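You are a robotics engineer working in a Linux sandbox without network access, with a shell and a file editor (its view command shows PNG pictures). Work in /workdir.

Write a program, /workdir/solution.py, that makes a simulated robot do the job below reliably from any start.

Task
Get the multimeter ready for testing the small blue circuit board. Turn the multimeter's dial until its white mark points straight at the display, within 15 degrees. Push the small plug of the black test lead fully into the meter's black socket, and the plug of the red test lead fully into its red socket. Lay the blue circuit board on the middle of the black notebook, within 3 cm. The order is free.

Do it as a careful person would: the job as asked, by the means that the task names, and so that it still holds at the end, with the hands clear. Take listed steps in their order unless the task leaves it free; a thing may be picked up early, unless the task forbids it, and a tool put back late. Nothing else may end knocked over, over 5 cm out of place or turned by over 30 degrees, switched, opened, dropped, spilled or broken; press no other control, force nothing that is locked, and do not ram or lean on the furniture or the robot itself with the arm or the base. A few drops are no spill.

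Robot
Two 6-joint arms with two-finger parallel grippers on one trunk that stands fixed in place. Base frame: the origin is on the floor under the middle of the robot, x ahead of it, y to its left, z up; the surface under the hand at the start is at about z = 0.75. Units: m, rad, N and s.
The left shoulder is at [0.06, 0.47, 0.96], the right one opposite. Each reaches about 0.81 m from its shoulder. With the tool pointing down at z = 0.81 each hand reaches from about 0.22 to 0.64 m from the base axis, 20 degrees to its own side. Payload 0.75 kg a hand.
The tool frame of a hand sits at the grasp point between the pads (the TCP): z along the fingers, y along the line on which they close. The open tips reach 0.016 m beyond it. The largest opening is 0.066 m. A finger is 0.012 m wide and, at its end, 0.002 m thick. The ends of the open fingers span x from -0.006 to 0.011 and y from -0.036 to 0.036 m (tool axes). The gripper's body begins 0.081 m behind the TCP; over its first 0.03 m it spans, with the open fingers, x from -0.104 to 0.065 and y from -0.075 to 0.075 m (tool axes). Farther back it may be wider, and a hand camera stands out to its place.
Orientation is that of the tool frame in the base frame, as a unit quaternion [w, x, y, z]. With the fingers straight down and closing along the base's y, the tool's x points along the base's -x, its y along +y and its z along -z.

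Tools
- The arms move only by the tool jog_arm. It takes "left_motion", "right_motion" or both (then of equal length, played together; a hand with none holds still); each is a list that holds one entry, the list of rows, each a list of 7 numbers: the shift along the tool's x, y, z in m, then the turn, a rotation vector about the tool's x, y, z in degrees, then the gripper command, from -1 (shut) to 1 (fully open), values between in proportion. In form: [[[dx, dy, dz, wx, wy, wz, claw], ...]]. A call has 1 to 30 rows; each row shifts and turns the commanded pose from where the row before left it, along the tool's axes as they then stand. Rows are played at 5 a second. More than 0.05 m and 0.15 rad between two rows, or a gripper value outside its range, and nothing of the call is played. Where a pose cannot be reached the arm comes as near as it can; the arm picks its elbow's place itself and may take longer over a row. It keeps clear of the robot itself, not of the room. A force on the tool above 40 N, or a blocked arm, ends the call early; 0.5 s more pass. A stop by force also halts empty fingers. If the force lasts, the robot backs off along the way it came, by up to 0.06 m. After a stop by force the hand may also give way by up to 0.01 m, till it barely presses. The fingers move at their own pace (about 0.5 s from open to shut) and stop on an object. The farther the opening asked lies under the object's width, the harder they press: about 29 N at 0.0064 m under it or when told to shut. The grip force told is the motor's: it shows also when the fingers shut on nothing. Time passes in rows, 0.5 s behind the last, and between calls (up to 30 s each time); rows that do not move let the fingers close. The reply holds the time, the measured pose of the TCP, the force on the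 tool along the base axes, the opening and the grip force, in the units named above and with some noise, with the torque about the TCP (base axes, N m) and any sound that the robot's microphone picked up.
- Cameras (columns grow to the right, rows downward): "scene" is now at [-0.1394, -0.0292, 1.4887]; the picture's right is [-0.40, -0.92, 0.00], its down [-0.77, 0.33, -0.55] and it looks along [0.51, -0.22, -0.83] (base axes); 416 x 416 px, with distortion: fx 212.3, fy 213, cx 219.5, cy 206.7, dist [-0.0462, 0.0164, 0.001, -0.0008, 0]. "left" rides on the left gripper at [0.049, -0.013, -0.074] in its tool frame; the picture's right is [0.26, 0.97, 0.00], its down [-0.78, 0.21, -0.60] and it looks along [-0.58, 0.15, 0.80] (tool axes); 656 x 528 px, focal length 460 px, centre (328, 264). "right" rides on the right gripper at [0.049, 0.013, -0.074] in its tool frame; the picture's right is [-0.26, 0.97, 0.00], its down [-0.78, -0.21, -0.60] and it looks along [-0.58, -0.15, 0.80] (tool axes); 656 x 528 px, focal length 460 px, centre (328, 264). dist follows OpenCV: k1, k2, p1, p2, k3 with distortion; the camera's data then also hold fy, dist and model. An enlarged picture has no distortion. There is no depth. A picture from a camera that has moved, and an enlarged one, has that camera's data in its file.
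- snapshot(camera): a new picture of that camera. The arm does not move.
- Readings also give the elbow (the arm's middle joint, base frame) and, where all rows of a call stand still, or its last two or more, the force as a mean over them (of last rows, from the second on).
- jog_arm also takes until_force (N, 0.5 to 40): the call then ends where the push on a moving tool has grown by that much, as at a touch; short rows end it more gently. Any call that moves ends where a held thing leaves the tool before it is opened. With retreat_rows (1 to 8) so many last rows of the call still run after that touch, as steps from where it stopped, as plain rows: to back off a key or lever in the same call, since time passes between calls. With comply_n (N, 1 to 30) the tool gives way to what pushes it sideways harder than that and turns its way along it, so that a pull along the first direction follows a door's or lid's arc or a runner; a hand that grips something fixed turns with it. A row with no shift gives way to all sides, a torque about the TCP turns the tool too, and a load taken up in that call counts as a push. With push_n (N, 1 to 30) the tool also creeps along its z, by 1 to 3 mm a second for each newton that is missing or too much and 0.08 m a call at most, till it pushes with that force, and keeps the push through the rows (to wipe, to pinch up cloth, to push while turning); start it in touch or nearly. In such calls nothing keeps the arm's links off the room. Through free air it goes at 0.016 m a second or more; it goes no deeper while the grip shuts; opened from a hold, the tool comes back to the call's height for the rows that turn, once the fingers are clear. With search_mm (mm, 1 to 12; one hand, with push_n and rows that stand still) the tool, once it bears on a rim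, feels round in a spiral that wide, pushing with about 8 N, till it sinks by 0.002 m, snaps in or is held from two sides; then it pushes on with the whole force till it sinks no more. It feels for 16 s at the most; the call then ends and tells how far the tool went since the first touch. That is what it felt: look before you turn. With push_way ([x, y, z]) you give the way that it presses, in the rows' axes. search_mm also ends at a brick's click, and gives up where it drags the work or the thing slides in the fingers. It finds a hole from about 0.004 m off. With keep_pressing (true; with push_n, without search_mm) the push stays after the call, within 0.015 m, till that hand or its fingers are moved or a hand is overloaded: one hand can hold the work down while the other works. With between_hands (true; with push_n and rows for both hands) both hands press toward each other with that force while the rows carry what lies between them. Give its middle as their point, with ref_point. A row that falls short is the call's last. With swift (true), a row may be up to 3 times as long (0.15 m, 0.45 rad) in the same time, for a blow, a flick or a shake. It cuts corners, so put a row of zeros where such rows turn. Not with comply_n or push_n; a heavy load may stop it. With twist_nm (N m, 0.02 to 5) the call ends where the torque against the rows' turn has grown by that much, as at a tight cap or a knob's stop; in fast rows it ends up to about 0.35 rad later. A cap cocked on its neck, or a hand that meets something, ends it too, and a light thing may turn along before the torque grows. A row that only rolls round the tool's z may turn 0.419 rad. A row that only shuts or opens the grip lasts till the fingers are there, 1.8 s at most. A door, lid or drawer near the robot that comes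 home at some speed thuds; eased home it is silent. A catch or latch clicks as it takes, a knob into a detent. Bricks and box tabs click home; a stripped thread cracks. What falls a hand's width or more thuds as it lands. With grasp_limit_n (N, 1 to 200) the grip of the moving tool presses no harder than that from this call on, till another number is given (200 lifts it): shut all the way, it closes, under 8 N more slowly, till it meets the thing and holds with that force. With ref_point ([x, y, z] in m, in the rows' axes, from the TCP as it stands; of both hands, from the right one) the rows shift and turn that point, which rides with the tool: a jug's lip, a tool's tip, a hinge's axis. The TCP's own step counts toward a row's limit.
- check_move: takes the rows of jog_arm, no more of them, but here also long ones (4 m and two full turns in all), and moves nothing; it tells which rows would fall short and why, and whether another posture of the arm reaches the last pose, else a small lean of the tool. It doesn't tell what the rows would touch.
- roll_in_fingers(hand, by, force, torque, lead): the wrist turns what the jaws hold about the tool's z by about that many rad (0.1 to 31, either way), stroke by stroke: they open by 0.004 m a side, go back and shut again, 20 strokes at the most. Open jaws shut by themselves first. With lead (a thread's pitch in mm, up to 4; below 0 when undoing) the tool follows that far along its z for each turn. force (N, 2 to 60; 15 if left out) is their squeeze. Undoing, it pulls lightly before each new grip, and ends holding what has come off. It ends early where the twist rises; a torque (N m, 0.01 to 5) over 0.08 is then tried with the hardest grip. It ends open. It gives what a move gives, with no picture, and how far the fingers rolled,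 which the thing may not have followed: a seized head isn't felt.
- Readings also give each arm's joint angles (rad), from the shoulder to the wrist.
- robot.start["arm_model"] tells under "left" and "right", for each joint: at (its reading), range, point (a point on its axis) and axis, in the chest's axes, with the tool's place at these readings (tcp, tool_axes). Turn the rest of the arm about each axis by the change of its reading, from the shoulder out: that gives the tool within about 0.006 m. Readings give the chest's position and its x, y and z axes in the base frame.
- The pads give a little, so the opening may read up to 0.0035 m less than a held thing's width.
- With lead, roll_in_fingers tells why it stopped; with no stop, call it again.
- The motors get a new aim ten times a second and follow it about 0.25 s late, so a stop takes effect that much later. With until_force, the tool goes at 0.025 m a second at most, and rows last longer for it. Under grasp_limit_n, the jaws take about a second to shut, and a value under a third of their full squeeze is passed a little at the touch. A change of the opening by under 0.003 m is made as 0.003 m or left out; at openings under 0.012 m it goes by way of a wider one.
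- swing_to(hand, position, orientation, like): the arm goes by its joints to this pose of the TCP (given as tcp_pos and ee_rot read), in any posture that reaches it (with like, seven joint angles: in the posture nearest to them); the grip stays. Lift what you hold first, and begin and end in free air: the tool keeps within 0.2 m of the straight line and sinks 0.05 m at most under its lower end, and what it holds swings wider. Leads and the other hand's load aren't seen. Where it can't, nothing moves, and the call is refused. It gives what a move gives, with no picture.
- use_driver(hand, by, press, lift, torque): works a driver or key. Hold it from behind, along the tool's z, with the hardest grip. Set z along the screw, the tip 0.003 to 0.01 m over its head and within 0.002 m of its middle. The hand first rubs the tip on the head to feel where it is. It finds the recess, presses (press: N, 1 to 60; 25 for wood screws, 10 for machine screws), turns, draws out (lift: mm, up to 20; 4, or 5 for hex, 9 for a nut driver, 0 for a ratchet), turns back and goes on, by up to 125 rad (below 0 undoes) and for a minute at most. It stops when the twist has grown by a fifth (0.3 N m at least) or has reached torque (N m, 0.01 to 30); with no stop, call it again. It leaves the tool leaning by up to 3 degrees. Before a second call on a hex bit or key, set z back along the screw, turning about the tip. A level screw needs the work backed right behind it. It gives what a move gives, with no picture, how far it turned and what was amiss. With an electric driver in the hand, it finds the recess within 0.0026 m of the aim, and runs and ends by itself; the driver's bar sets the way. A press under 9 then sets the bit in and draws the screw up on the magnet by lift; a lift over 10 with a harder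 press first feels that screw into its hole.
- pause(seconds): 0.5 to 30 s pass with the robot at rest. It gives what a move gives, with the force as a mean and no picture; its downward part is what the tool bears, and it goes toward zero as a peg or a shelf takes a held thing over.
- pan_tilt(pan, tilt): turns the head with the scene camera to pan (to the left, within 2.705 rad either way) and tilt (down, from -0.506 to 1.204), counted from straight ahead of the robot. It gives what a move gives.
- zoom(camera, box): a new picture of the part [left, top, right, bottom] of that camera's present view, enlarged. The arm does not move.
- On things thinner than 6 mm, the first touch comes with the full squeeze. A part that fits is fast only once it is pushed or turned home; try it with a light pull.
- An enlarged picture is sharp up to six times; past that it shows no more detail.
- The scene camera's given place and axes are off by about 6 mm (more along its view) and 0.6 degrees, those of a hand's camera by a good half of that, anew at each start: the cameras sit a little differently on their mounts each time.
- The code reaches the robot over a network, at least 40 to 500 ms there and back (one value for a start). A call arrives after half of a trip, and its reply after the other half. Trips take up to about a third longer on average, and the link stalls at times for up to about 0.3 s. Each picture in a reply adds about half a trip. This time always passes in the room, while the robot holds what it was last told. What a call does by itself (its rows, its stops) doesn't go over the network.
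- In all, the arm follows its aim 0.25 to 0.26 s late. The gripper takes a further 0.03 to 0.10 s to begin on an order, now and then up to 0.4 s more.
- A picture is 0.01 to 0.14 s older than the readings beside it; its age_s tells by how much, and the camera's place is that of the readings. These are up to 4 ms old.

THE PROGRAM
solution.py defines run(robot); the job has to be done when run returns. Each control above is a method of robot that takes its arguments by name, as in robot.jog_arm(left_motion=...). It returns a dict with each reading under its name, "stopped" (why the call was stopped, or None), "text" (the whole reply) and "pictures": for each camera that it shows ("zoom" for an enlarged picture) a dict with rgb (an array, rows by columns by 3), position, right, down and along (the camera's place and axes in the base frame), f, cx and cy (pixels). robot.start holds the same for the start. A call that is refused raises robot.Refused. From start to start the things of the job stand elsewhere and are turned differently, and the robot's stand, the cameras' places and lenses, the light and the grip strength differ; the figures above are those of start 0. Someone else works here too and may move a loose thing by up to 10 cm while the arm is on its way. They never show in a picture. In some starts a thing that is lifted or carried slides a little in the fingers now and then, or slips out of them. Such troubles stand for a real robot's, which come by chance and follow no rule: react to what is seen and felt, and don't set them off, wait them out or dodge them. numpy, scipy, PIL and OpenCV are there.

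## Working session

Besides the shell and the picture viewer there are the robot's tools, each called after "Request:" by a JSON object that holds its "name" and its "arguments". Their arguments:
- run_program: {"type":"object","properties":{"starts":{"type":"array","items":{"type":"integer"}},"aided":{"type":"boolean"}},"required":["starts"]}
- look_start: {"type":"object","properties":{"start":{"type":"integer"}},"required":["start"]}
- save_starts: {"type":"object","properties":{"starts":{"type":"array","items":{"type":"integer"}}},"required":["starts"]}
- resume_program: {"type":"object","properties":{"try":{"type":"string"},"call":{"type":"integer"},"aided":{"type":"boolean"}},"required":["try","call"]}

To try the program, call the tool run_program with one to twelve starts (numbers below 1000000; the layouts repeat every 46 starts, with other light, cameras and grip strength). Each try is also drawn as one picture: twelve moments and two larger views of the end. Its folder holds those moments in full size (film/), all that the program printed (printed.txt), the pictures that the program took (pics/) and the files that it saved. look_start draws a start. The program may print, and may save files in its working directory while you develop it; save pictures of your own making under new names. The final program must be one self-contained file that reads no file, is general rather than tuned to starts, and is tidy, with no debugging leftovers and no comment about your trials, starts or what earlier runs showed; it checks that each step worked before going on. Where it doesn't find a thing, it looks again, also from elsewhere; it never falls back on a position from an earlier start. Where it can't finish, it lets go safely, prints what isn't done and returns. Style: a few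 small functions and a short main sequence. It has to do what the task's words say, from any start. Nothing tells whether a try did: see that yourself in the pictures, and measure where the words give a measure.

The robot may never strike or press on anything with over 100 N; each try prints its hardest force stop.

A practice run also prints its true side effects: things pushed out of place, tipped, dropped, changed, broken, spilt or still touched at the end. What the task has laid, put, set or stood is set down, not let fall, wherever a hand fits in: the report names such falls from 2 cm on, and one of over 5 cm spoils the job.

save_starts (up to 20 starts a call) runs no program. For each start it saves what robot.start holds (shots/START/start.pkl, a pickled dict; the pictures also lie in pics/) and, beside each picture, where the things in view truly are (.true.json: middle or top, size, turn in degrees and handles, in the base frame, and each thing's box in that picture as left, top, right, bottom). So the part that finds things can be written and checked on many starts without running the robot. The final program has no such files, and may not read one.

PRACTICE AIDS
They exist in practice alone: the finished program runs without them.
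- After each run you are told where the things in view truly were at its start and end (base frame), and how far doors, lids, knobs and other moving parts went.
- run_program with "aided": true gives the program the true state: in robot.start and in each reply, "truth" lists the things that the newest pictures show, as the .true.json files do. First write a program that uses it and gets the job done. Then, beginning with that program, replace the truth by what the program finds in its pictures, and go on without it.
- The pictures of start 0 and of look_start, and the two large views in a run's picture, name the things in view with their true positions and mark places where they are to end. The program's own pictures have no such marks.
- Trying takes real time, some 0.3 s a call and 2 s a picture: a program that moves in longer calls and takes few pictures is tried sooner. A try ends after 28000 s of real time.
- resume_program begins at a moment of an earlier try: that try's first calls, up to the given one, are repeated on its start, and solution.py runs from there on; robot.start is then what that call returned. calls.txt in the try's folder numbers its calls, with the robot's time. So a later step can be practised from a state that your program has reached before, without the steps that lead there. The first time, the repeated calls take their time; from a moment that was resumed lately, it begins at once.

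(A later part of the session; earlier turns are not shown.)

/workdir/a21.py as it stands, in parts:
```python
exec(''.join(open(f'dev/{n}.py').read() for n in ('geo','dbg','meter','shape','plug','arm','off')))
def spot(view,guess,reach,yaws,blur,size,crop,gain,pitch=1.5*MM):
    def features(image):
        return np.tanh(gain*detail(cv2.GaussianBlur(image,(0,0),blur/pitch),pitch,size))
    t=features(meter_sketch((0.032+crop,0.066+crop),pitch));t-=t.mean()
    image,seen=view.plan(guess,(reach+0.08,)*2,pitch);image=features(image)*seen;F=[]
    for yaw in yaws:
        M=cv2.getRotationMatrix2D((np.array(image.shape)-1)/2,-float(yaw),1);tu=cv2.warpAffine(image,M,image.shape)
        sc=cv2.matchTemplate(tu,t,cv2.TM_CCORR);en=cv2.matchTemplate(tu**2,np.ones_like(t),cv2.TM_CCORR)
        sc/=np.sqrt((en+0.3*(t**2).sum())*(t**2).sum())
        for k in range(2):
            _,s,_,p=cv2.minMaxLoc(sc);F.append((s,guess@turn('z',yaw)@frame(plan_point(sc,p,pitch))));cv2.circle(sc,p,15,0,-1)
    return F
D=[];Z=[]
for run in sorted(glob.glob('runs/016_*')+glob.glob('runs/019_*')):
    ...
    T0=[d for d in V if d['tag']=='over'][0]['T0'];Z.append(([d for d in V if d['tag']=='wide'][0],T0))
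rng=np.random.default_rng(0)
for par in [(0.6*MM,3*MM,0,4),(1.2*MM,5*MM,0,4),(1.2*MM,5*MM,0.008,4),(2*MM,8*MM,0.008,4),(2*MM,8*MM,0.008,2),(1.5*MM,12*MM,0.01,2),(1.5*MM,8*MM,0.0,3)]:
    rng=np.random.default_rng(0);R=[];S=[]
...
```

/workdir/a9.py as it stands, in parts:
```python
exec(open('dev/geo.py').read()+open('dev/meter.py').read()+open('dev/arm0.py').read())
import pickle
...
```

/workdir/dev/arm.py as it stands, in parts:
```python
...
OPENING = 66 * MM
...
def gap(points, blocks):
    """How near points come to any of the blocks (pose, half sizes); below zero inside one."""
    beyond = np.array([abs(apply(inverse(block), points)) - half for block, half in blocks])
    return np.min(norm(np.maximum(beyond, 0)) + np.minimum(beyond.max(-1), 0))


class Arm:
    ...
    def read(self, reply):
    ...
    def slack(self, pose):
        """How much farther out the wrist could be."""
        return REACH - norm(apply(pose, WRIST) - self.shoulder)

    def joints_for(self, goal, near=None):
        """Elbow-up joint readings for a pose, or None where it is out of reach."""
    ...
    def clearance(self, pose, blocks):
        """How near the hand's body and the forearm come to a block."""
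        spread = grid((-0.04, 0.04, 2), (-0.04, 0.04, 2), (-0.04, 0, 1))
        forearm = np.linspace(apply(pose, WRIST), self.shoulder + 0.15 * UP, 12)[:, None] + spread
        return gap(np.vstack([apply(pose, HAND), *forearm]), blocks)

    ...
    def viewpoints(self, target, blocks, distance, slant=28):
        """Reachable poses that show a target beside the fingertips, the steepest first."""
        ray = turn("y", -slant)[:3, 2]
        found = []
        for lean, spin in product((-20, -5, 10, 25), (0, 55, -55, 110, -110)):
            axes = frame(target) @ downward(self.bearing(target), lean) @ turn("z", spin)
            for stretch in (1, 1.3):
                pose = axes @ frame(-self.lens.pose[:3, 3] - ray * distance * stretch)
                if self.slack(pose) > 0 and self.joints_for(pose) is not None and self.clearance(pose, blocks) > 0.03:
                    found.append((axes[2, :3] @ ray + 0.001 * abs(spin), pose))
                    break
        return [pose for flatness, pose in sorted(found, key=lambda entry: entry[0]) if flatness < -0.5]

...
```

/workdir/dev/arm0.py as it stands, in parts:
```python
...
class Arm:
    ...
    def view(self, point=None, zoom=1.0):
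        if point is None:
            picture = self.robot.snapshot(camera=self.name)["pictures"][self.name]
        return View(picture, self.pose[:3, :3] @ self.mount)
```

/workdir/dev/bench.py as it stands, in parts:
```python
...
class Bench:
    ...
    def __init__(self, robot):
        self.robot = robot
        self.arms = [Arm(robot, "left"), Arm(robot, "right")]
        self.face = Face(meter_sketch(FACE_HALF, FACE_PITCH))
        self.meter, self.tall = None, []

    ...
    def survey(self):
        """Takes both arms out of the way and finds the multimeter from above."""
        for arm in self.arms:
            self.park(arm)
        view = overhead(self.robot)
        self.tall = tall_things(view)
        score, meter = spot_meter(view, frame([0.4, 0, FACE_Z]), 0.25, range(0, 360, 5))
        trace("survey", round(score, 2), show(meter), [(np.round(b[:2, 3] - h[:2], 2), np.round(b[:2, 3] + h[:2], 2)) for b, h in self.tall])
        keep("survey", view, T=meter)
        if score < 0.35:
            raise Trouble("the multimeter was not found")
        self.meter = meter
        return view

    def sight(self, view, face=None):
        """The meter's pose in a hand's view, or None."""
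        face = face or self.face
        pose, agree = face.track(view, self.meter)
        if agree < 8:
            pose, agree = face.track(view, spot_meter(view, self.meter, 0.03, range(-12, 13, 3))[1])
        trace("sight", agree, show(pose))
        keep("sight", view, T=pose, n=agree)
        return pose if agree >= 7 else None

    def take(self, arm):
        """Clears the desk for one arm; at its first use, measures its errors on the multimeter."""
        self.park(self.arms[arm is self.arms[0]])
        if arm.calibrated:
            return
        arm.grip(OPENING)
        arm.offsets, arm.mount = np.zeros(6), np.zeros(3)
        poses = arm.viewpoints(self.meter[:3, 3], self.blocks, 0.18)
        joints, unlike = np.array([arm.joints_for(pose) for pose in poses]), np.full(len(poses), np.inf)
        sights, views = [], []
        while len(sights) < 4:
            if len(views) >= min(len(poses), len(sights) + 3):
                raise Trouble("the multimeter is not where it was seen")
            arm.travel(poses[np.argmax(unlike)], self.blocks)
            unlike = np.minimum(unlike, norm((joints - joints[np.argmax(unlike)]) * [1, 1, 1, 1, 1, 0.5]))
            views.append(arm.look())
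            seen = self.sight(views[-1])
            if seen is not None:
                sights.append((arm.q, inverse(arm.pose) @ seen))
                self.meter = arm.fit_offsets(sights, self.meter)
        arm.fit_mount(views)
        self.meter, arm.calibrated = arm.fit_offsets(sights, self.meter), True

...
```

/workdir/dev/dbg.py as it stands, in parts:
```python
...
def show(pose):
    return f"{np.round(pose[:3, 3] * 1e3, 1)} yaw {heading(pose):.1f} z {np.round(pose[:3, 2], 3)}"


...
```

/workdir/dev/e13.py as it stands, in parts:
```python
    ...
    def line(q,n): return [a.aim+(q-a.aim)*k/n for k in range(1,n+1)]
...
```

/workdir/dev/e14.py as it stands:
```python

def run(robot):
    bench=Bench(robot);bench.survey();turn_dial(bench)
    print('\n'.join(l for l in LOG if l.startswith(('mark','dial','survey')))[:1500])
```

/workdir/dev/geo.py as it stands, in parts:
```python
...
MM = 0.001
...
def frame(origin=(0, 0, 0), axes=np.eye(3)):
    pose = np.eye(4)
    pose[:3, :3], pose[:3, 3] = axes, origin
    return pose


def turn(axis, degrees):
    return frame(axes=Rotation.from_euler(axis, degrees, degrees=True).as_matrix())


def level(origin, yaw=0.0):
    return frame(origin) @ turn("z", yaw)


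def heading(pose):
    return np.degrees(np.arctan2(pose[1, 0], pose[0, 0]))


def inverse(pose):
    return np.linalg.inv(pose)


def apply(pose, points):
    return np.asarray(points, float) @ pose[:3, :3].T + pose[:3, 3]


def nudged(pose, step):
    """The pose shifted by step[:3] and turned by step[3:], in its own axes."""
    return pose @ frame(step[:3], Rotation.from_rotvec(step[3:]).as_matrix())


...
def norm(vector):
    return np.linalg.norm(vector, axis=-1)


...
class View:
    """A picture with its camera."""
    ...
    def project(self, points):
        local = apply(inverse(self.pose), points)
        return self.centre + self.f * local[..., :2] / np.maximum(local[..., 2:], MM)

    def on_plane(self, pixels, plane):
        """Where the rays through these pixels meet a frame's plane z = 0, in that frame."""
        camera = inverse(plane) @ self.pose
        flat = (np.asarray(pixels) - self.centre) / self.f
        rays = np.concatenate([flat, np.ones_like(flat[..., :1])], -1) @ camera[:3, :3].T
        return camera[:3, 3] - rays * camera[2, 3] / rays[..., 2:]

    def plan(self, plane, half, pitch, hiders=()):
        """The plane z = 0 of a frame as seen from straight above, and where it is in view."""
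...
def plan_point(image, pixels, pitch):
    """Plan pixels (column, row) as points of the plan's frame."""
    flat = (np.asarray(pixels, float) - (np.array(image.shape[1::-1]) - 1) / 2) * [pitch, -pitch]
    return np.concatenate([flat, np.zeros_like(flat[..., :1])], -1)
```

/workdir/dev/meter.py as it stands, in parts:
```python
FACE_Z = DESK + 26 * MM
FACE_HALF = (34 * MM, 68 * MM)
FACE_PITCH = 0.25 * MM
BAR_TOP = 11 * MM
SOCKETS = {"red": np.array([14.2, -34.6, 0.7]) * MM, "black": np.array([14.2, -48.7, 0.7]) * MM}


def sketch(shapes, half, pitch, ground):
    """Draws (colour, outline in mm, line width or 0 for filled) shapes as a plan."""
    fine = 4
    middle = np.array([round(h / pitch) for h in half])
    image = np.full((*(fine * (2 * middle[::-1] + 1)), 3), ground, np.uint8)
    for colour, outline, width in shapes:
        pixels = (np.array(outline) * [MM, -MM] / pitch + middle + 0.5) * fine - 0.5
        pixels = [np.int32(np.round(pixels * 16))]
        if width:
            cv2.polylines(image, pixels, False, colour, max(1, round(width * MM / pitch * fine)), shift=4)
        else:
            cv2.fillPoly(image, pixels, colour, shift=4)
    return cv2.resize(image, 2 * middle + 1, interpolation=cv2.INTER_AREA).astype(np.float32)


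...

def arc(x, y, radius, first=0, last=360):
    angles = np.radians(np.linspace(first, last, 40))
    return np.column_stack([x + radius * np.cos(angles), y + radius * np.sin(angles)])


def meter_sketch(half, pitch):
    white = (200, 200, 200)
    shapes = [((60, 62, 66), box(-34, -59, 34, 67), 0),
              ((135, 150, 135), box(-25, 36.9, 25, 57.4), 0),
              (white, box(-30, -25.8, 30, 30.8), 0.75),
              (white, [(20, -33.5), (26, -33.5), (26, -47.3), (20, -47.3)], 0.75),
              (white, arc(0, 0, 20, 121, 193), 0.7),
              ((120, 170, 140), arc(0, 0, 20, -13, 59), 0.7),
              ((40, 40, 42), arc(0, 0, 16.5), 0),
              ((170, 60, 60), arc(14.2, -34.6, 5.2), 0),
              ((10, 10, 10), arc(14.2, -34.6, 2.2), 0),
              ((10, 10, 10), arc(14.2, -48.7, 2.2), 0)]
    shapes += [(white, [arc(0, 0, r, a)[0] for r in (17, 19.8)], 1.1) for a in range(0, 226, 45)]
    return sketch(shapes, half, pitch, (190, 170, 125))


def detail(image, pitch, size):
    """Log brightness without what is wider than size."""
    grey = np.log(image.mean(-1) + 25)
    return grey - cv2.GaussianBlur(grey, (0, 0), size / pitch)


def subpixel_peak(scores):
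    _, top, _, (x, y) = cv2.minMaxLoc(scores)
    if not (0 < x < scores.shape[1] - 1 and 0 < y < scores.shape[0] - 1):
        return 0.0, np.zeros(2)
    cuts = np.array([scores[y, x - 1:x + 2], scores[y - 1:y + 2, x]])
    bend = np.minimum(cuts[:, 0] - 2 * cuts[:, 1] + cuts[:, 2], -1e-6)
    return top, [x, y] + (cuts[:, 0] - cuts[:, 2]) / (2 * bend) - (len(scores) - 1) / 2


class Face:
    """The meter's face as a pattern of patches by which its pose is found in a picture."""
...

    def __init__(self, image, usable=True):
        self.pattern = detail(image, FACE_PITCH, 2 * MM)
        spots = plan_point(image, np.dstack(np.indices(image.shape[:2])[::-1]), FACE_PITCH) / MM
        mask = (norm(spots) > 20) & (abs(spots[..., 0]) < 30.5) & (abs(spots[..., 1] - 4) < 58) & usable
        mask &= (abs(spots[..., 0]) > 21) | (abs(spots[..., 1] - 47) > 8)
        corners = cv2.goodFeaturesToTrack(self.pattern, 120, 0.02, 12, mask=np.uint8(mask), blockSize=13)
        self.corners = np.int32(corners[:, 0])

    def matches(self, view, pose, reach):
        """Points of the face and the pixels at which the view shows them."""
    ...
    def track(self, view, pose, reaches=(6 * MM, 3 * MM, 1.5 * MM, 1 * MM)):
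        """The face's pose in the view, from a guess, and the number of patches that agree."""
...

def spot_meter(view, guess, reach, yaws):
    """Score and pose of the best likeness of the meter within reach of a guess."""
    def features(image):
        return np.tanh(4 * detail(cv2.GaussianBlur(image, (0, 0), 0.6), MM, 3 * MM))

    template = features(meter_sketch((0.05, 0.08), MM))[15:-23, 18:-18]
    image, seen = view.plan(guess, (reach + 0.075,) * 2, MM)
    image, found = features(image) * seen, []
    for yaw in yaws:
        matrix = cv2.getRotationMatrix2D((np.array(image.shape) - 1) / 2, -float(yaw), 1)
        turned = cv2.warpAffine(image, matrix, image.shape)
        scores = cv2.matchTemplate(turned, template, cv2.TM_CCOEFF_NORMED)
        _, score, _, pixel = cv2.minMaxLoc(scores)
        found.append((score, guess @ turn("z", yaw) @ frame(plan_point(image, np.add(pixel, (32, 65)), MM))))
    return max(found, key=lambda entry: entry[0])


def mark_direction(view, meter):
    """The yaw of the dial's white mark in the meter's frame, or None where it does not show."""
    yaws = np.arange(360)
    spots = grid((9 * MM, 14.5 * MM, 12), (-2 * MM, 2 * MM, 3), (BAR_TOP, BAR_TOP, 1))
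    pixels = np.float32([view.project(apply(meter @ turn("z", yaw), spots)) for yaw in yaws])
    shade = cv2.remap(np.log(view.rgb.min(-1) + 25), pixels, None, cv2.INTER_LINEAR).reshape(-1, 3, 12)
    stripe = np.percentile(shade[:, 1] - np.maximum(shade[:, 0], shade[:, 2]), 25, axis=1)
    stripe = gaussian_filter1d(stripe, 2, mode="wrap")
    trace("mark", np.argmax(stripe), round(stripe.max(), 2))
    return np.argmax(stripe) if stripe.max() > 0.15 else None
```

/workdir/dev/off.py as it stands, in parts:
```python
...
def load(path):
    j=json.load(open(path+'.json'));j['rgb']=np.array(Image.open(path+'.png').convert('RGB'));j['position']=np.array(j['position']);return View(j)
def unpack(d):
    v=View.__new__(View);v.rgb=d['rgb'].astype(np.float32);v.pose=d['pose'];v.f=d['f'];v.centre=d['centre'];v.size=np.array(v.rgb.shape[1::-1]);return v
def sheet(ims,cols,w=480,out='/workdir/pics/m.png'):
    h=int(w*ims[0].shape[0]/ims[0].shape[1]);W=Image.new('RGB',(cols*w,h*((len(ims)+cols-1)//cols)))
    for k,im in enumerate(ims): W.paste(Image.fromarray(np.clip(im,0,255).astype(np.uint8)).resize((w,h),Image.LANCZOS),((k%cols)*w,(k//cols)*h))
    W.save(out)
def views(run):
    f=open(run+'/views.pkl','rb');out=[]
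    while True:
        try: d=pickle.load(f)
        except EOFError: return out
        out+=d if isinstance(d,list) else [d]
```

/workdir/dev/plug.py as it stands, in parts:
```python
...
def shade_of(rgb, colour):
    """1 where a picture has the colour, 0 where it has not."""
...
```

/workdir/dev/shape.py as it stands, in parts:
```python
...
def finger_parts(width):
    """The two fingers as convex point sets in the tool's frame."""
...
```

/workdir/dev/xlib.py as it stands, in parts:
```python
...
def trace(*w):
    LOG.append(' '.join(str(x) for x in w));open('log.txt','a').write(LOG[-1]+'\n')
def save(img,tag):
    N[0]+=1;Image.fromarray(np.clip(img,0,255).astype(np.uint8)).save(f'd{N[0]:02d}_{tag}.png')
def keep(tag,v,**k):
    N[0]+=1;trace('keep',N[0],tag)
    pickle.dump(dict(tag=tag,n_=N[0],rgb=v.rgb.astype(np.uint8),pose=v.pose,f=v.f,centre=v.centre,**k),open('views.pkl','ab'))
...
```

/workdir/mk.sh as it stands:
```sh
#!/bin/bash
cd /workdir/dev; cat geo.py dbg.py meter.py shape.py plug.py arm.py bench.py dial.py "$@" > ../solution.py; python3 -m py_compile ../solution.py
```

```bash
cd /workdir && python3 - <<'EOF'
s=open('a21.py').read()
a=s.index('def spot(');b=s.index('D=[];Z=[]')
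s=s[:a]+'''def spot(view,guess,reach,yaws,wd,wr,mode,pitch=1.5*MM):
    half=(0.048,0.08)
    def mask(*shapes): return sketch([((255,)*3,s,0) for s in shapes],half,pitch,0)[...,0]/255
    disp=mask(box(-23,39,23,55));body=mask(box(-32,-57,32,65))-mask(box(-27,35,27,59));rim=mask(box(-46,-71,46,79))-mask(box(-36,-61,36,69))
    t=body/body.sum()-wd*disp/disp.sum()-(1-wd)*rim/rim.sum()
    ring_=mask(arc(14.2,-34.6,8))
    image,seen=view.plan(guess,(reach+0.09,)*2,pitch)
    if mode==0: dark=shade_of(image,'black')
    else:
        g=np.log(image.mean(-1)+15);top=np.percentile(g[seen],85);dark=np.clip((top-g)/mode,0,1)
    dark=np.float32(np.where(seen,dark,0.5));red=np.float32(shade_of(image,'red')*seen);F=[]
    for yaw in yaws:
        M=cv2.getRotationMatrix2D((np.array(dark.shape)-1)/2,-float(yaw),1)
        sc=cv2.matchTemplate(cv2.warpAffine(dark,M,dark.shape),t,cv2.TM_CCORR)
        if wr: sc+=wr*np.minimum(3*cv2.matchTemplate(cv2.warpAffine(red,M,dark.shape),ring_/ring_.sum(),cv2.TM_CCORR),1)
        for k in range(2):
            _,s,_,p=cv2.minMaxLoc(sc);F.append((s,guess@turn('z',yaw)@frame(plan_point(sc,p,pitch))));cv2.circle(sc,p,20,0,-1)
    return F
'''+s[b:]
s=s.replace("for par in [","for par in [(0.5,0,0),(0.35,0,0),(0.35,0.2,0),(0.35,0,1.2),(0.35,0.2,1.2),(0.5,0.2,1.2)] or [")
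open('a21.py','w').write(s)
EOF
python3 a21.py
```

```text
(0.5, 0, 0) hand fails 23 46 [0.   0.22 0.53] [0.51 0.67] scene 0.0 0.87 -0.87
(0.35, 0, 0) hand fails 17 46 [0.   0.32 0.52] [0.47 0.63] scene 0.0 0.87 -0.82
(0.35, 0.2, 0) hand fails 3 46 [0.42 0.49 0.67] [0.46 0.63] scene 0.53 0.87 -0.34
(0.35, 0, 1.2) hand fails 25 46 [0.   0.09 0.39] [0.4  0.58] scene 0.0 0.64 -0.63
(0.35, 0.2, 1.2) hand fails 6 46 [0.   0.37 0.56] [0.4  0.58] scene 0.38 0.65 -0.26
(0.5, 0.2, 1.2) hand fails 10 46 [0.   0.37 0.57] [0.44 0.62] scene 0.4 0.69 -0.25
```

```bash
cd /workdir && python3 - <<'EOF'
s=open('a21.py').read()
exec(s[:s.index('rng=np.random')])
ims=[]
for d,T0 in Z[:8]:
    v=unpack(d);F=spot(v,frame([0.4,0,FACE_Z]),0.22,range(0,360,6),0.35,0,0);s,P=max(F,key=lambda e:e[0]);print(round(s,2),show(P),show(T0))
    im,seen=v.plan(frame([0.4,0,FACE_Z]),(0.25,0.25),MM);ims+=[im,np.dstack([shade_of(im,'black')*255]*3)]
sheet(ims,6,300)
EOF
```

```text
0.87 [575.4  90.2 776. ] yaw -96.0 z [0. 0. 1.] [417.  65. 776.] yaw 4.0 z [0. 0. 1.]
0.87 [515.4 150.8 776. ] yaw -96.0 z [0. 0. 1.] [306. 128. 776.] yaw -29.0 z [0. 0. 1.]
0.84 [537.2  42.9 776. ] yaw -96.0 z [0. 0. 1.] [349. -48. 776.] yaw -95.0 z [0. 0. 1.]
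0.87 [562.1  64.4 776. ] yaw -96.0 z [0. 0. 1.] [432.  -8. 776.] yaw 91.0 z [0. 0. 1.]
0.87 [517.  96. 776.] yaw -90.0 z [0. 0. 1.] [352. 102. 776.] yaw 76.0 z [0. 0. 1.]
0.86 [576.9  61.3 776. ] yaw -96.0 z [0. 0. 1.] [442. -11. 776.] yaw -1.0 z [0. 0. 1.]
0.87 [565. 108. 776.] yaw -90.0 z [0. 0. 1.] [417.  -6. 776.] yaw 12.0 z [0. 0. 1.]
0.82 [519.6   4.  776. ] yaw -96.0 z [0. 0. 1.] [366. -50. 776.] yaw -90.0 z [0. 0. 1.]
```

View /workdir/pics/m.png

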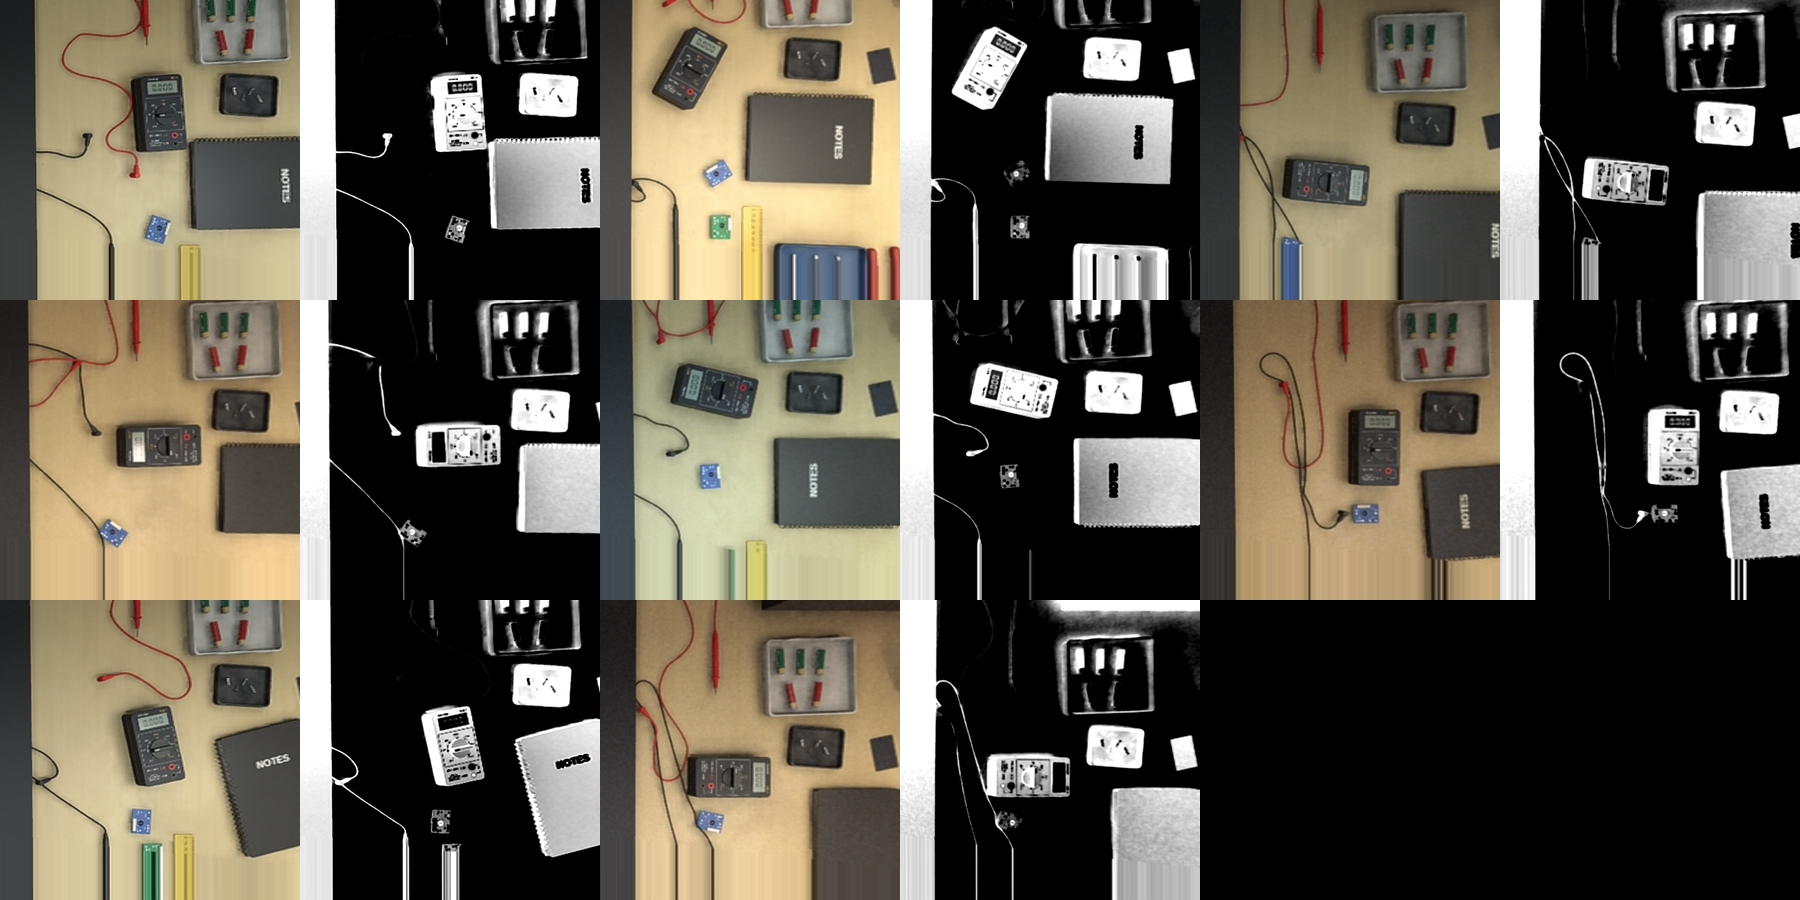

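```bash
cd /workdir && python3 - <<'EOF'
s=open('dev/meter.py').read()
a=s.index('def spot_meter');b=s.index('def mark_direction')
s=s[:a]+'''def spot_meter(view, guess, reach, yaws, heights=(0,)):
    """Score and pose of the best likeness of the meter's face within reach of a guess."""
    def features(image):
        return np.tanh(4 * detail(cv2.GaussianBlur(image, (0, 0), 0.8), MM, 3 * MM))

    template, found = features(meter_sketch((0.05, 0.08), MM))[15:-15, 18:-18], []
    template -= template.mean()
    energy = np.sum(template ** 2)
    for plane in (raised(guess, height) for height in heights):
        image, seen = view.plan(plane, (reach + 0.075,) * 2, MM)
        image = features(image) * seen
        for yaw in yaws:
            matrix = cv2.getRotationMatrix2D((np.array(image.shape) - 1) / 2, -float(yaw), 1)
            turned = cv2.warpAffine(image, matrix, image.shape)
            spread = cv2.boxFilter(turned ** 2, -1, template.shape[::-1], normalize=False)[65:-65, 32:-32]
            scores = cv2.matchTemplate(turned, template, cv2.TM_CCORR) / np.sqrt((spread + 0.1 * energy) * energy)
            _, score, _, pixel = cv2.minMaxLoc(scores)
            found.append((score, plane @ turn("z", yaw) @ frame(plan_point(scores, pixel, MM))))
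    return max(found, key=lambda entry: entry[0])


'''+s[b:]
open('dev/meter.py','w').write(s)
EOF
cat > a21.py <<'EOF'
exec(''.join(open(f'dev/{n}.py').read() for n in ('geo','dbg','meter','shape','plug','arm','off')))
D=[];Z=[]
for run in sorted(glob.glob('runs/016_*')+glob.glob('runs/019_*')):
    V=views(run)
    D+=[d for d in V if d['tag']=='cal' and d['n']>=8 and not(run.endswith('t10'))]
    T0=[d for d in V if d['tag']=='over'][0]['T0'];Z.append(([d for d in V if d['tag']=='zoom'],T0))
rng=np.random.default_rng(0);R=[];F=Face(meter_sketch(FACE_HALF,FACE_PITCH))
for d in D[::2]:
    v=unpack(d);T=d['T'];cam=v.pose
    err=cam@nudged(np.eye(4),np.r_[rng.normal(0,0.005,3),rng.normal(0,0.04,3)])@inverse(cam)
    v.pose=err@cam;T=err@T;c=v.on_plane(v.project(T[:3,3]),frame([0,0,FACE_Z]))+[0,0,FACE_Z];G=level(c,heading(T))
    s,P=spot_meter(v,G,0.04,range(-12,13,4),(-0.014,0,0.014));P,n=F.track(v,P);R.append((round(s,2),int(n),int(norm(P[:3,3]-T[:3,3])*1e3)))
print(R)
for zs,T0 in Z:
    print([(round(s,2),int(norm(P[:2,3]-T0[:2,3])*1e3)) for s,P in [spot_meter(unpack(d),frame([0.4,0,FACE_Z]),0.22,range(0,360,5)) for d in zs]])
for run in ('runs/020_start1','runs/020_start12'):
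    t=time.time();s,P=spot_meter(unpack(views(run)[0]),frame([0.4,0,FACE_Z]),0.22,range(0,360,5));print(s,show(P),time.time()-t)
EOF
python3 a21.py
```

```text
[(0.41, 13, 0), (0.57, 11, 0), (0.57, 14, 0), (0.39, 12, 0), (0.31, 14, 0), (0.32, 11, 0), (0.24, 13, 0), (0.36, 13, 0), (0.36, 11, 0), (0.33, 11, 0), (0.34, 11, 0), (0.54, 13, 0), (0.26, 9, 0), (0.3, 3, 10), (0.38, 10, 0), (0.58, 13, 0), (0.39, 14, 0), (0.57, 13, 0), (0.49, 12, 0), (0.26, 14, 0), (0.39, 13, 0), (0.42, 13, 0), (0.47, 12, 0), (0.33, 10, 0), (0.32, 13, 0), (0.33, 11, 0), (0.35, 12, 0), (0.31, 13, 0), (0.4, 8, 0), (0.47, 14, 0), (0.58, 13, 0), (0.44, 13, 0), (0.3, 13, 0), (0.52, 11, 0), (0.62, 14, 0), (0.45, 11, 0), (0.29, 13, 0), (0.45, 11, 0), (0.4, 12, 0), (0.37, 14, 0), (0.32, 0, 6), (0.57, 13, 0), (0.38, 11, 0), (0.62, 13, 0), (0.4, 11, 0), (0.45, 13, 0)]
[(0.57, 10), (0.27, 274), (0.57, 9), (0.33, 9)]
[(0.48, 6), (0.23, 269), (0.39, 6), (0.24, 371)]
[(0.28, 15), (0.5, 15), (0.38, 15), (0.55, 15)]
[(0.49, 14), (0.36, 14), (0.49, 14), (0.47, 14)]
[(0.45, 4), (0.26, 383), (0.45, 4), (0.27, 383)]
[(0.52, 13), (0.39, 12), (0.58, 12), (0.44, 13)]
[(0.35, 8), (0.3, 8), (0.41, 8), (0.33, 8)]
[(0.3, 170), (0.4, 4), (0.41, 5), (0.52, 4)]
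[(0.47, 7), (0.53, 7), (0.28, 247), (0.24, 8)]
[(0.42, 7), (0.28, 76), (0.41, 7), (0.28, 7)]
[(0.35, 8), (0.35, 7), (0.32, 8), (0.38, 8)]
[(0.36, 11), (0.32, 12), (0.39, 11), (0.38, 11)]
[(0.56, 14), (0.23, 132), (0.53, 14), (0.25, 14)]
[(0.48, 12), (0.38, 11), (0.5, 11), (0.42, 11)]
0.5720166563987732 [424.1  57.3 776. ] yaw 5.0 z [0. 0. 1.] 1.1725127696990967
0.5161290764808655 [449.   0. 776.] yaw 0.0 z [0. 0. 1.] 1.0425045490264893
```

```bash
cd /workdir && cat > a22.py <<'EOF'
exec(''.join(open(f'dev/{n}.py').read() for n in ('geo','dbg','meter','shape','plug','arm','off')))
A=[]
for run in sorted(glob.glob('runs/019_*')):
    for d in views(run):
        if d['tag']=='cal' and d['n']>=13:
            im,seen=unpack(d).plan(d['T'],(0.04,0.072),0.125*MM);A.append(im/np.median(im[300:900,100:540])*60)
M=np.median(A,0);print(len(A));S=meter_sketch((0.04,0.072),0.125*MM)
out=np.uint8(np.clip(np.hstack([M*1.2,S]),0,255)).copy()
for x in range(-30,31,10): cv2.putText(out,str(x),(320+x*8-8,14),0,0.4,(255,0,0));cv2.line(out,(320+x*8,16),(320+x*8,26),(255,0,0))
for y in range(-70,71,10): cv2.putText(out,str(y),(0,576-y*8+4),0,0.4,(255,0,0));cv2.line(out,(28,576-y*8),(40,576-y*8),(255,0,0))
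Image.fromarray(out).save('pics/m.png');pickle.dump(M,open('dev/meanface.pkl','wb'))
EOF
python3 a22.py
```

```text
35
```

View /workdir/pics/m.png

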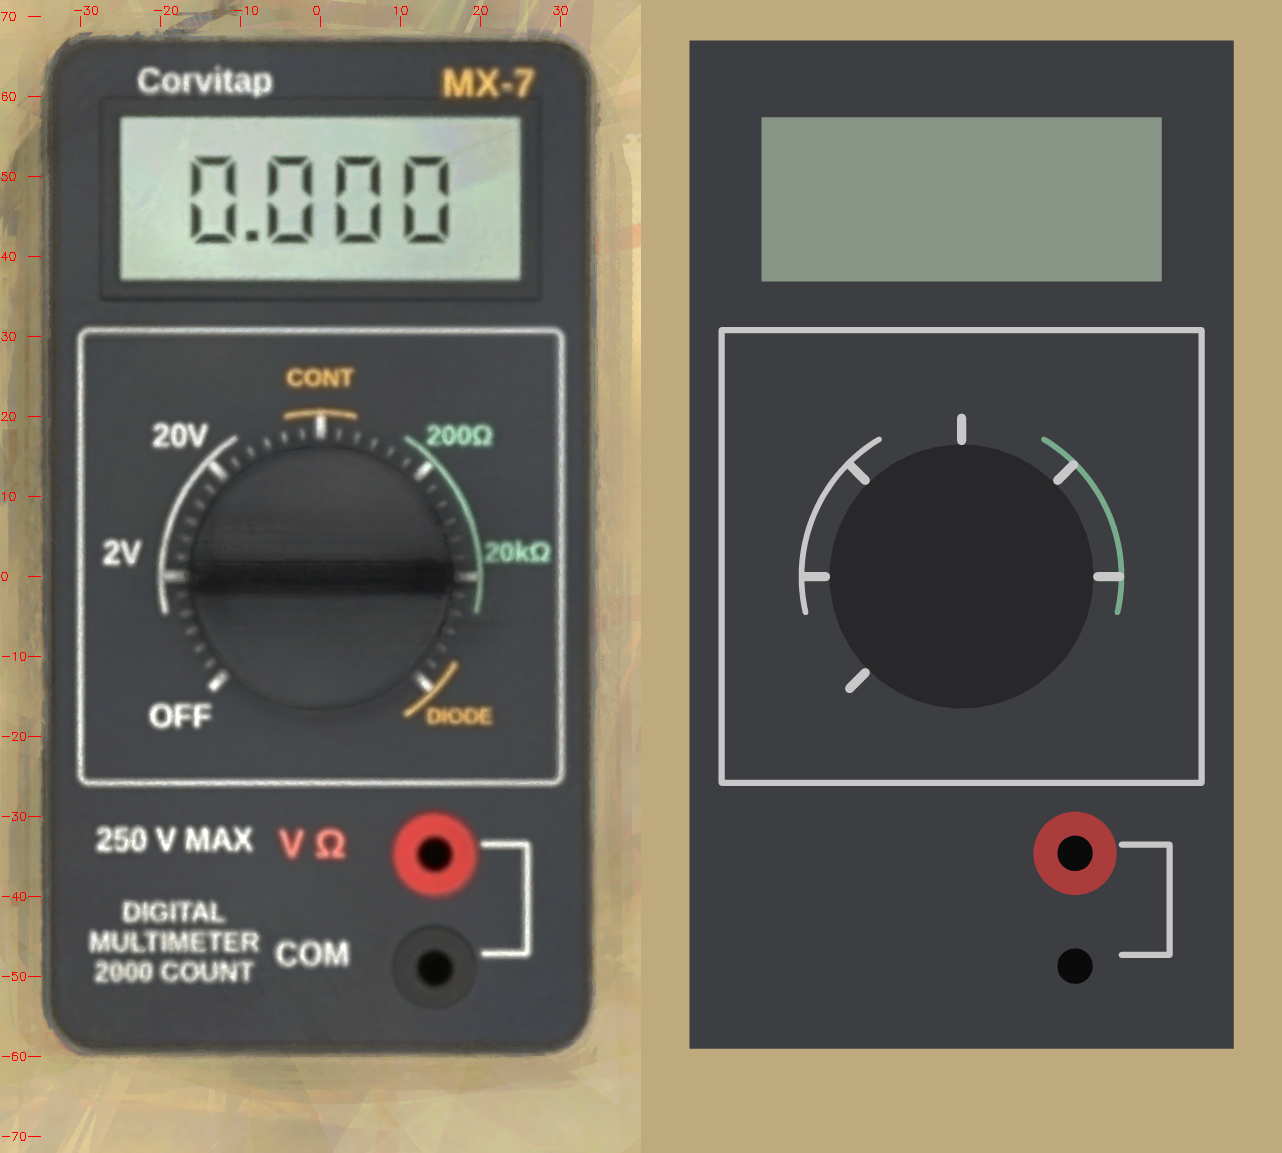

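```bash
cd /workdir && python3 - <<'EOF'
s=open('dev/meter.py').read()
a=s.index('def sketch(');b=s.index('def detail(')
s=s[:a]+'''def arc(x, y, radius, first=0, last=360):
    angles = np.radians(np.linspace(first, last, 40))
    return np.column_stack([x + radius * np.cos(angles), y + radius * np.sin(angles)])


def meter_sketch(half, pitch):
    """A drawing of the meter's face from straight above, in grey."""
    image = np.full((2001, 2001), 160, np.uint8)

    def line(points, grey=200, width=0.75):
        pixels = [np.int32(np.round(np.multiply(points, [10, -10]) + 1000))]
        cv2.polylines(image, pixels, False, grey, round(width * 10)) if width else cv2.fillPoly(image, pixels, grey)

    def box(left, low, right, high):
        return [(left, low), (right, low), (right, high), (left, high), (left, low)]

    line(box(-34, -59, 34, 67), 62, 0)
    line(box(-25, 36.9, 25, 57.4), 160, 0)
    line(box(-30, -25.8, 30, 30.8))
    line([(20.4, -33.5), (26, -33.5), (26, -47.3), (20.4, -47.3)])
    for first, last in [(121, 193), (77, 103), (-13, 59), (-58, -32)]:
        line(arc(0, 0, 20.1, first, last), 170, 0.6)
    for angle in range(-45, 226, 45):
        line([arc(0, 0, radius, angle)[0] for radius in (17.6, 19.4)], 200, 1.0)
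    for x, y, radius, grey in [(14.2, -34.7, 5.2, 100), (14.2, -34.7, 2.2, 10), (14.2, -48.9, 2.2, 10)]:
        line(arc(x, y, radius), grey, 0)
    for word, (left, right, low, high) in WORDS.items():
        text = cv2.putText(np.zeros((200, 1200), np.uint8), word, (20, 150), cv2.FONT_HERSHEY_SIMPLEX, 4, 150, 19)
        x, y, width, height = cv2.boundingRect(text)
        place = image[1000 - high:1000 - low, 1000 + left:1000 + right]
        place += cv2.resize(text[y:y + height, x:x + width], place.shape[::-1], interpolation=cv2.INTER_AREA)
    above = View(dict(rgb=np.dstack([image] * 3), position=UP, right=[1, 0, 0], down=[0, -1, 0], along=-UP,
                      f=10000, cx=1000, cy=1000))
    return above.plan(np.eye(4), half, pitch)[0]


'''+s[b:]
s=s.replace('''SOCKETS =''','''WORDS = {"Corvitap": (-227, -60, 598, 634), "MX-7": (154, 269, 599, 634), "CONT": (-41, 42, 237, 259),
         "20V": (-209, -140, 162, 189), "2000": (135, 215, 164, 186), "2V": (-271, -224, 15, 42),
         "20kO": (207, 287, 19, 41), "OFF": (-212, -136, -189, -161), "DIODE": (135, 215, -185, -165),
         "250 V MAX": (-279, -84, -344, -316), "V O": (-50, 31, -351, -319), "DIGITAL": (-246, -120, -431, -409),
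         "MULTIMETER": (-287, -76, -469, -446), "2000 COUNT": (-281, -84, -506, -484), "COM": (-55, 36, -486, -459)}
SOCKETS =''')
open('dev/meter.py','w').write(s)
EOF
cat > a23.py <<'EOF'
exec(''.join(open(f'dev/{n}.py').read() for n in ('geo','dbg','meter','shape','plug','arm','off')))
M=pickle.load(open('dev/meanface.pkl','rb'));S=meter_sketch((0.04,0.072),0.125*MM)
v=View(dict(rgb=M,position=UP,right=[1,0,0],down=[0,-1,0],along=-UP,f=8000,cx=320,cy=576));v.pose=frame([1,0,0.76])@v.pose;T=frame([1,0,0.76])
F=Face(meter_sketch(FACE_HALF,FACE_PITCH));p,px=F.matches(v,T,1.5*MM);e=(px-v.project(apply(T,p)))/8
print(len(F.corners),len(p),e.mean(0),e.std(0));out=np.uint8(np.clip(np.hstack([M*1.2,S]),0,255)).copy()
for a,b in zip(px,e): cv2.circle(out,np.int32(a),3,(255,0,0));cv2.line(out,np.int32(a),np.int32(a+b*80),(255,0,0),2)
Image.fromarray(out).save('pics/m.png')
N=[]
for run in sorted(glob.glob('runs/019_*')):
    N.append([(int(d['n']),int(F.track(unpack(d),d['T'])[1])) for d in views(run) if d['tag']=='cal']);print(N[-1])
EOF
python3 a23.py; python3 a21.py | tail -17
```

```text
56 56 [-0.0605 -0.045 ] [0.2572 0.0685]
[(7, 40), (12, 41), (13, 49), (7, 41), (11, 38), (11, 43), (12, 50), (11, 42)]
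[(12, 50), (13, 49), (7, 25), (14, 50), (13, 48), (7, 32), (6, 15), (7, 25)]
[(13, 51), (11, 46), (14, 53), (13, 43), (10, 47), (9, 46), (14, 47), (6, 42)]
[(12, 38), (11, 44), (10, 44), (14, 48), (13, 46), (12, 39), (14, 33), (8, 37)]
[(13, 47), (12, 41), (12, 45), (10, 26), (6, 43), (14, 47), (9, 36), (13, 47)]
[(12, 47), (13, 51), (11, 44), (12, 49), (13, 45), (10, 32), (12, 48), (13, 49)]
[(10, 45), (11, 27), (11, 44), (12, 35), (8, 46), (6, 43), (13, 43), (8, 46)]
[(8, 44), (10, 43), (14, 47), (11, 48), (13, 37), (11, 36), (13, 50), (9, 23)]
[(13, 30), (12, 46), (11, 48), (13, 48), (14, 48), (12, 43), (11, 45), (7, 36)]
[(10, 45), (13, 32), (12, 45), (7, 44), (11, 48), (7, 44), (13, 47), (7, 46)]
[(12, 49), (13, 43), (14, 51), (13, 38), (10, 45), (8, 46), (13, 47), (13, 50)]
[(11, 42), (13, 41), (7, 37), (13, 49), (12, 50), (11, 47), (13, 46), (13, 50)]
[(0.49, 46, 0), (0.69, 44, 0), (0.67, 48, 0), (0.44, 45, 0), (0.41, 48, 0), (0.41, 43, 0), (0.25, 40, 0), (0.41, 49, 0), (0.47, 43, 0), (0.35, 42, 0), (0.38, 46, 0), (0.63, 43, 0), (0.36, 46, 0), (0.26, 38, 0), (0.48, 44, 0), (0.7, 46, 0), (0.43, 34, 0), (0.71, 47, 0), (0.63, 45, 0), (0.34, 47, 0), (0.46, 47, 0), (0.48, 51, 0), (0.56, 49, 0), (0.41, 32, 0), (0.34, 49, 0), (0.41, 27, 0), (0.45, 35, 0), (0.37, 43, 0), (0.51, 44, 0), (0.6, 47, 0), (0.68, 37, 0), (0.59, 50, 0), (0.35, 30, 0), (0.68, 48, 0), (0.74, 48, 0), (0.54, 45, 0), (0.35, 32, 0), (0.57, 48, 0), (0.47, 49, 0), (0.43, 52, 0), (0.36, 45, 0), (0.71, 47, 0), (0.51, 42, 0), (0.76, 49, 0), (0.52, 47, 0), (0.55, 50, 0)]
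[(0.69, 10), (0.26, 254), (0.69, 10), (0.41, 9)]
[(0.58, 6), (0.23, 269), (0.45, 6), (0.23, 206)]
[(0.41, 15), (0.63, 15), (0.51, 15), (0.67, 15)]
[(0.61, 14), (0.48, 14), (0.61, 14), (0.58, 14)]
[(0.57, 4), (0.24, 312), (0.55, 4), (0.25, 169)]
[(0.66, 13), (0.48, 13), (0.7, 12), (0.56, 13)]
[(0.45, 8), (0.37, 8), (0.51, 7), (0.42, 7)]
[(0.33, 5), (0.49, 4), (0.49, 5), (0.61, 4)]
[(0.59, 7), (0.66, 7), (0.34, 7), (0.33, 7)]
[(0.54, 8), (0.26, 76), (0.46, 7), (0.31, 7)]
[(0.41, 8), (0.42, 7), (0.38, 8), (0.43, 8)]
[(0.45, 11), (0.41, 12), (0.47, 11), (0.46, 11)]
[(0.7, 14), (0.24, 149), (0.63, 14), (0.36, 14)]
[(0.57, 12), (0.41, 10), (0.58, 11), (0.45, 11)]
0.7013183832168579 [424.1  57.3 776. ] yaw 5.0 z [0. 0. 1.] 1.0199534893035889
0.6660016775131226 [449.   0. 776.] yaw 0.0 z [0. 0. 1.] 1.0945723056793213
```

View /workdir/pics/m.png

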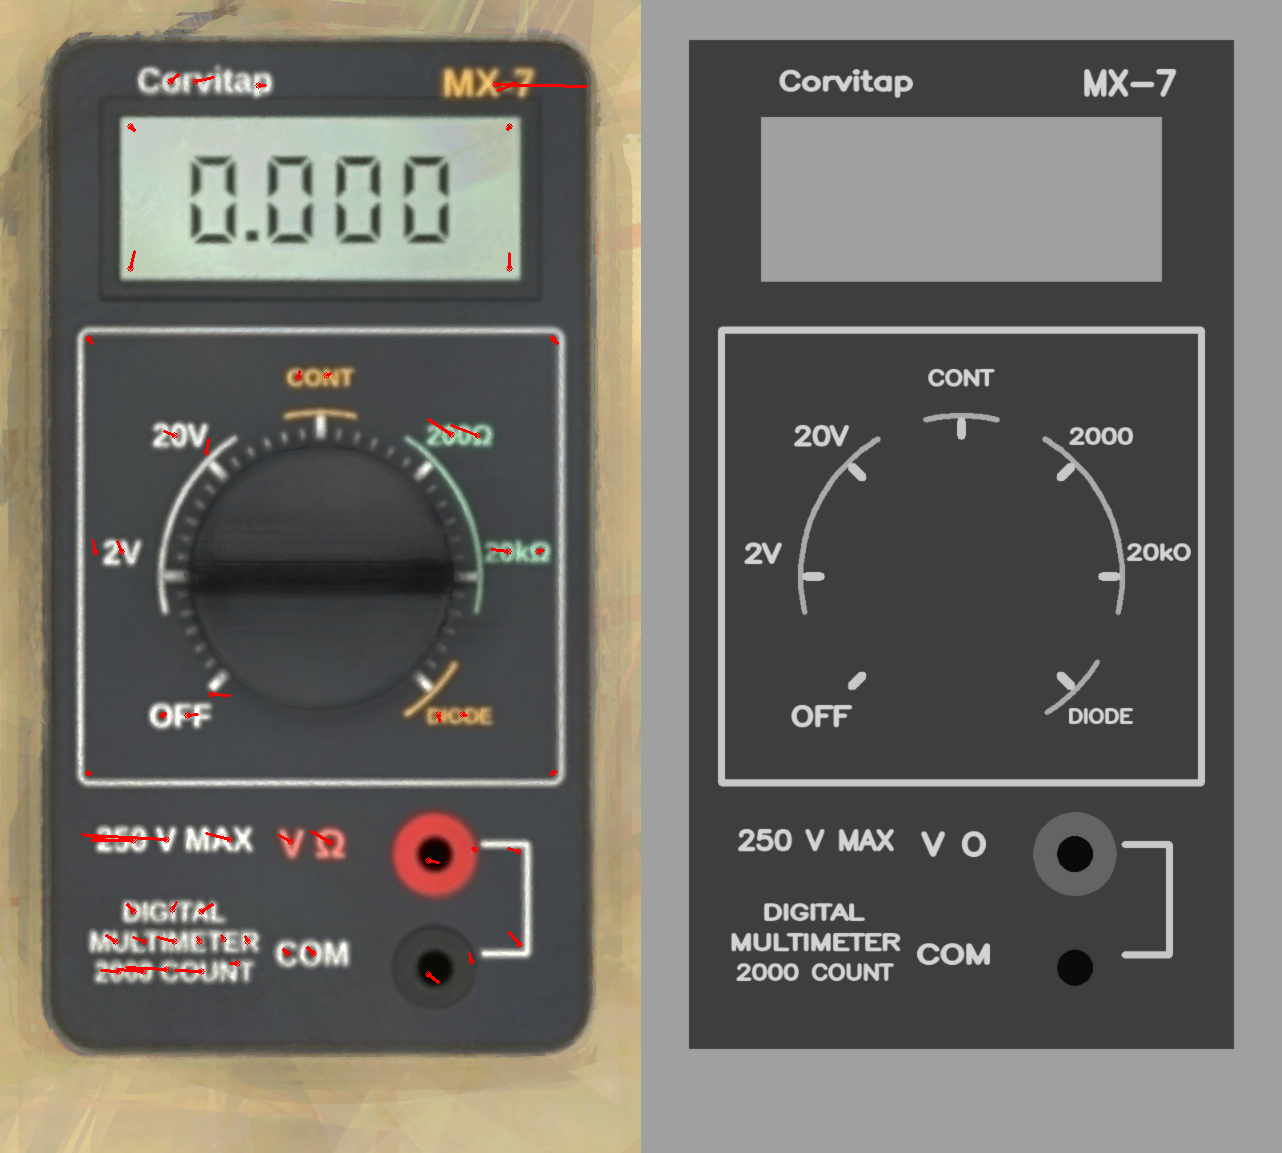

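```bash
cd /workdir && python3 - <<'EOF'
s=open('dev/meter.py').read()
a=s.index('WORDS =');b=s.index('def arc(')
s=s[:a]+'''SOCKETS = {"red": np.array([14.3, -34.75, 0.7]) * MM, "black": np.array([14.3, -49.0, 0.7]) * MM}
# What is printed on the meter: word, left, right, foot and top in tenths of a mm from the dial's axis.
WORDS = [("Corvitap", -226, -60, 598, 635), ("MX", 154, 226, 599, 634), ("CONT", -41, 42, 237, 259),
         ("20V", -210, -140, 162, 189), ("200", 135, 189, 165, 187), ("2V", -271, -224, 16, 43),
         ("20k", 207, 259, 19, 41), ("OFF", -212, -135, -189, -161), ("DIODE", 135, 215, -185, -165),
         ("250", -279, -215, -344, -316), ("V", -205, -177, -344, -316), ("MAX", -168, -84, -344, -316),
         ("V", -50, -20, -351, -319), ("DIGITAL", -246, -120, -431, -409), ("COM", -55, 36, -486, -459),
         ("MULTIMETER", -288, -76, -469, -446), ("2000", -281, -211, -506, -484), ("COUNT", -200, -84, -506, -484)]


'''+s[b:]
s=s.replace('for word, (left, right, low, high) in WORDS.items():','for word, left, right, low, high in WORDS:')
s=s.replace('[(14.2, -34.7, 5.2, 100), (14.2, -34.7, 2.2, 10), (14.2, -48.9, 2.2, 10)]','[(14.3, -34.75, 5.2, 100), (14.3, -34.75, 2.2, 10), (14.3, -49, 2.2, 10)]')
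s=s.replace('box(-25, 36.9, 25, 57.4)','box(-25, 37.1, 25, 57.4)')
s=s.replace('''    def __init__(self, image, usable=True):
        self.pattern = detail(image, FACE_PITCH, 2 * MM)
        spots = plan_point(image, np.dstack(np.indices(image.shape[:2])[::-1]), FACE_PITCH) / MM
        mask = (norm(spots) > 20) & (abs(spots[..., 0]) < 30.5) & (abs(spots[..., 1] - 4) < 58) & usable
        mask &= (abs(spots[..., 0]) > 21) | (abs(spots[..., 1] - 47) > 8)
''','''    def __init__(self):
        self.pattern = detail(meter_sketch(FACE_HALF, FACE_PITCH), FACE_PITCH, 2 * MM)
        spots = plan_point(self.pattern, np.dstack(np.indices(self.pattern.shape)[::-1]), FACE_PITCH) / MM
        mask = (norm(spots) > 20) & (abs(spots[..., 0]) < 30.5) & (abs(spots[..., 1] - 4) < 58)
''')
open('dev/meter.py','w').write(s)
s=open('dev/bench.py').read()
s=s.replace('Face(meter_sketch(FACE_HALF, FACE_PITCH))','Face()').replace('frame([0.4, 0, FACE_Z]), 0.25,','frame([0.4, 0, FACE_Z]), 0.22,').replace('score < 0.35','score < 0.32')
a=s.index('    def sight(');b=s.index('    def take(')
s=s[:a]+'''    def sight(self, view):
        """The meter's pose in a hand's view, or None."""
        pose, agree = self.face.track(view, self.meter)
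        if agree < 15:
            likeness = spot_meter(view, self.meter, 0.04, range(-12, 13, 4), (-0.014, 0, 0.014))[1]
            pose, agree = max((pose, agree), self.face.track(view, likeness), key=lambda found: found[1])
        trace("sight", agree, show(pose))
        keep("sight", view, T=pose, n=agree)
        return pose if agree >= 11 else None

'''+s[b:]
open('dev/bench.py','w').write(s)
s=open('dev/arm.py').read()
s=s.replace('''                if self.slack(pose) > 0 and self.joints_for(pose) is not None and self.clearance(pose, blocks) > 0.03:
''','''                room = min(self.clearance(pose, blocks), gap(apply(pose, np.vstack(finger_parts(OPENING))), blocks))
                if self.slack(pose) > 0 and room > 0.03 and self.joints_for(pose) is not None:
''')
open('dev/arm.py','w').write(s)
EOF
sed -i 's/Face(meter_sketch(FACE_HALF,FACE_PITCH))/Face()/' a23.py a21.py; python3 a23.py | head -3; ./mk.sh xlib.py e14.py
```

```text
52 52 [ 0.0067 -0.0363] [0.0789 0.0533]
[(7, 43), (12, 44), (13, 51), (7, 42), (11, 36), (11, 46), (12, 48), (11, 45)]
[(12, 49), (13, 52), (7, 28), (14, 50), (13, 51), (7, 33), (6, 16), (7, 25)]
```

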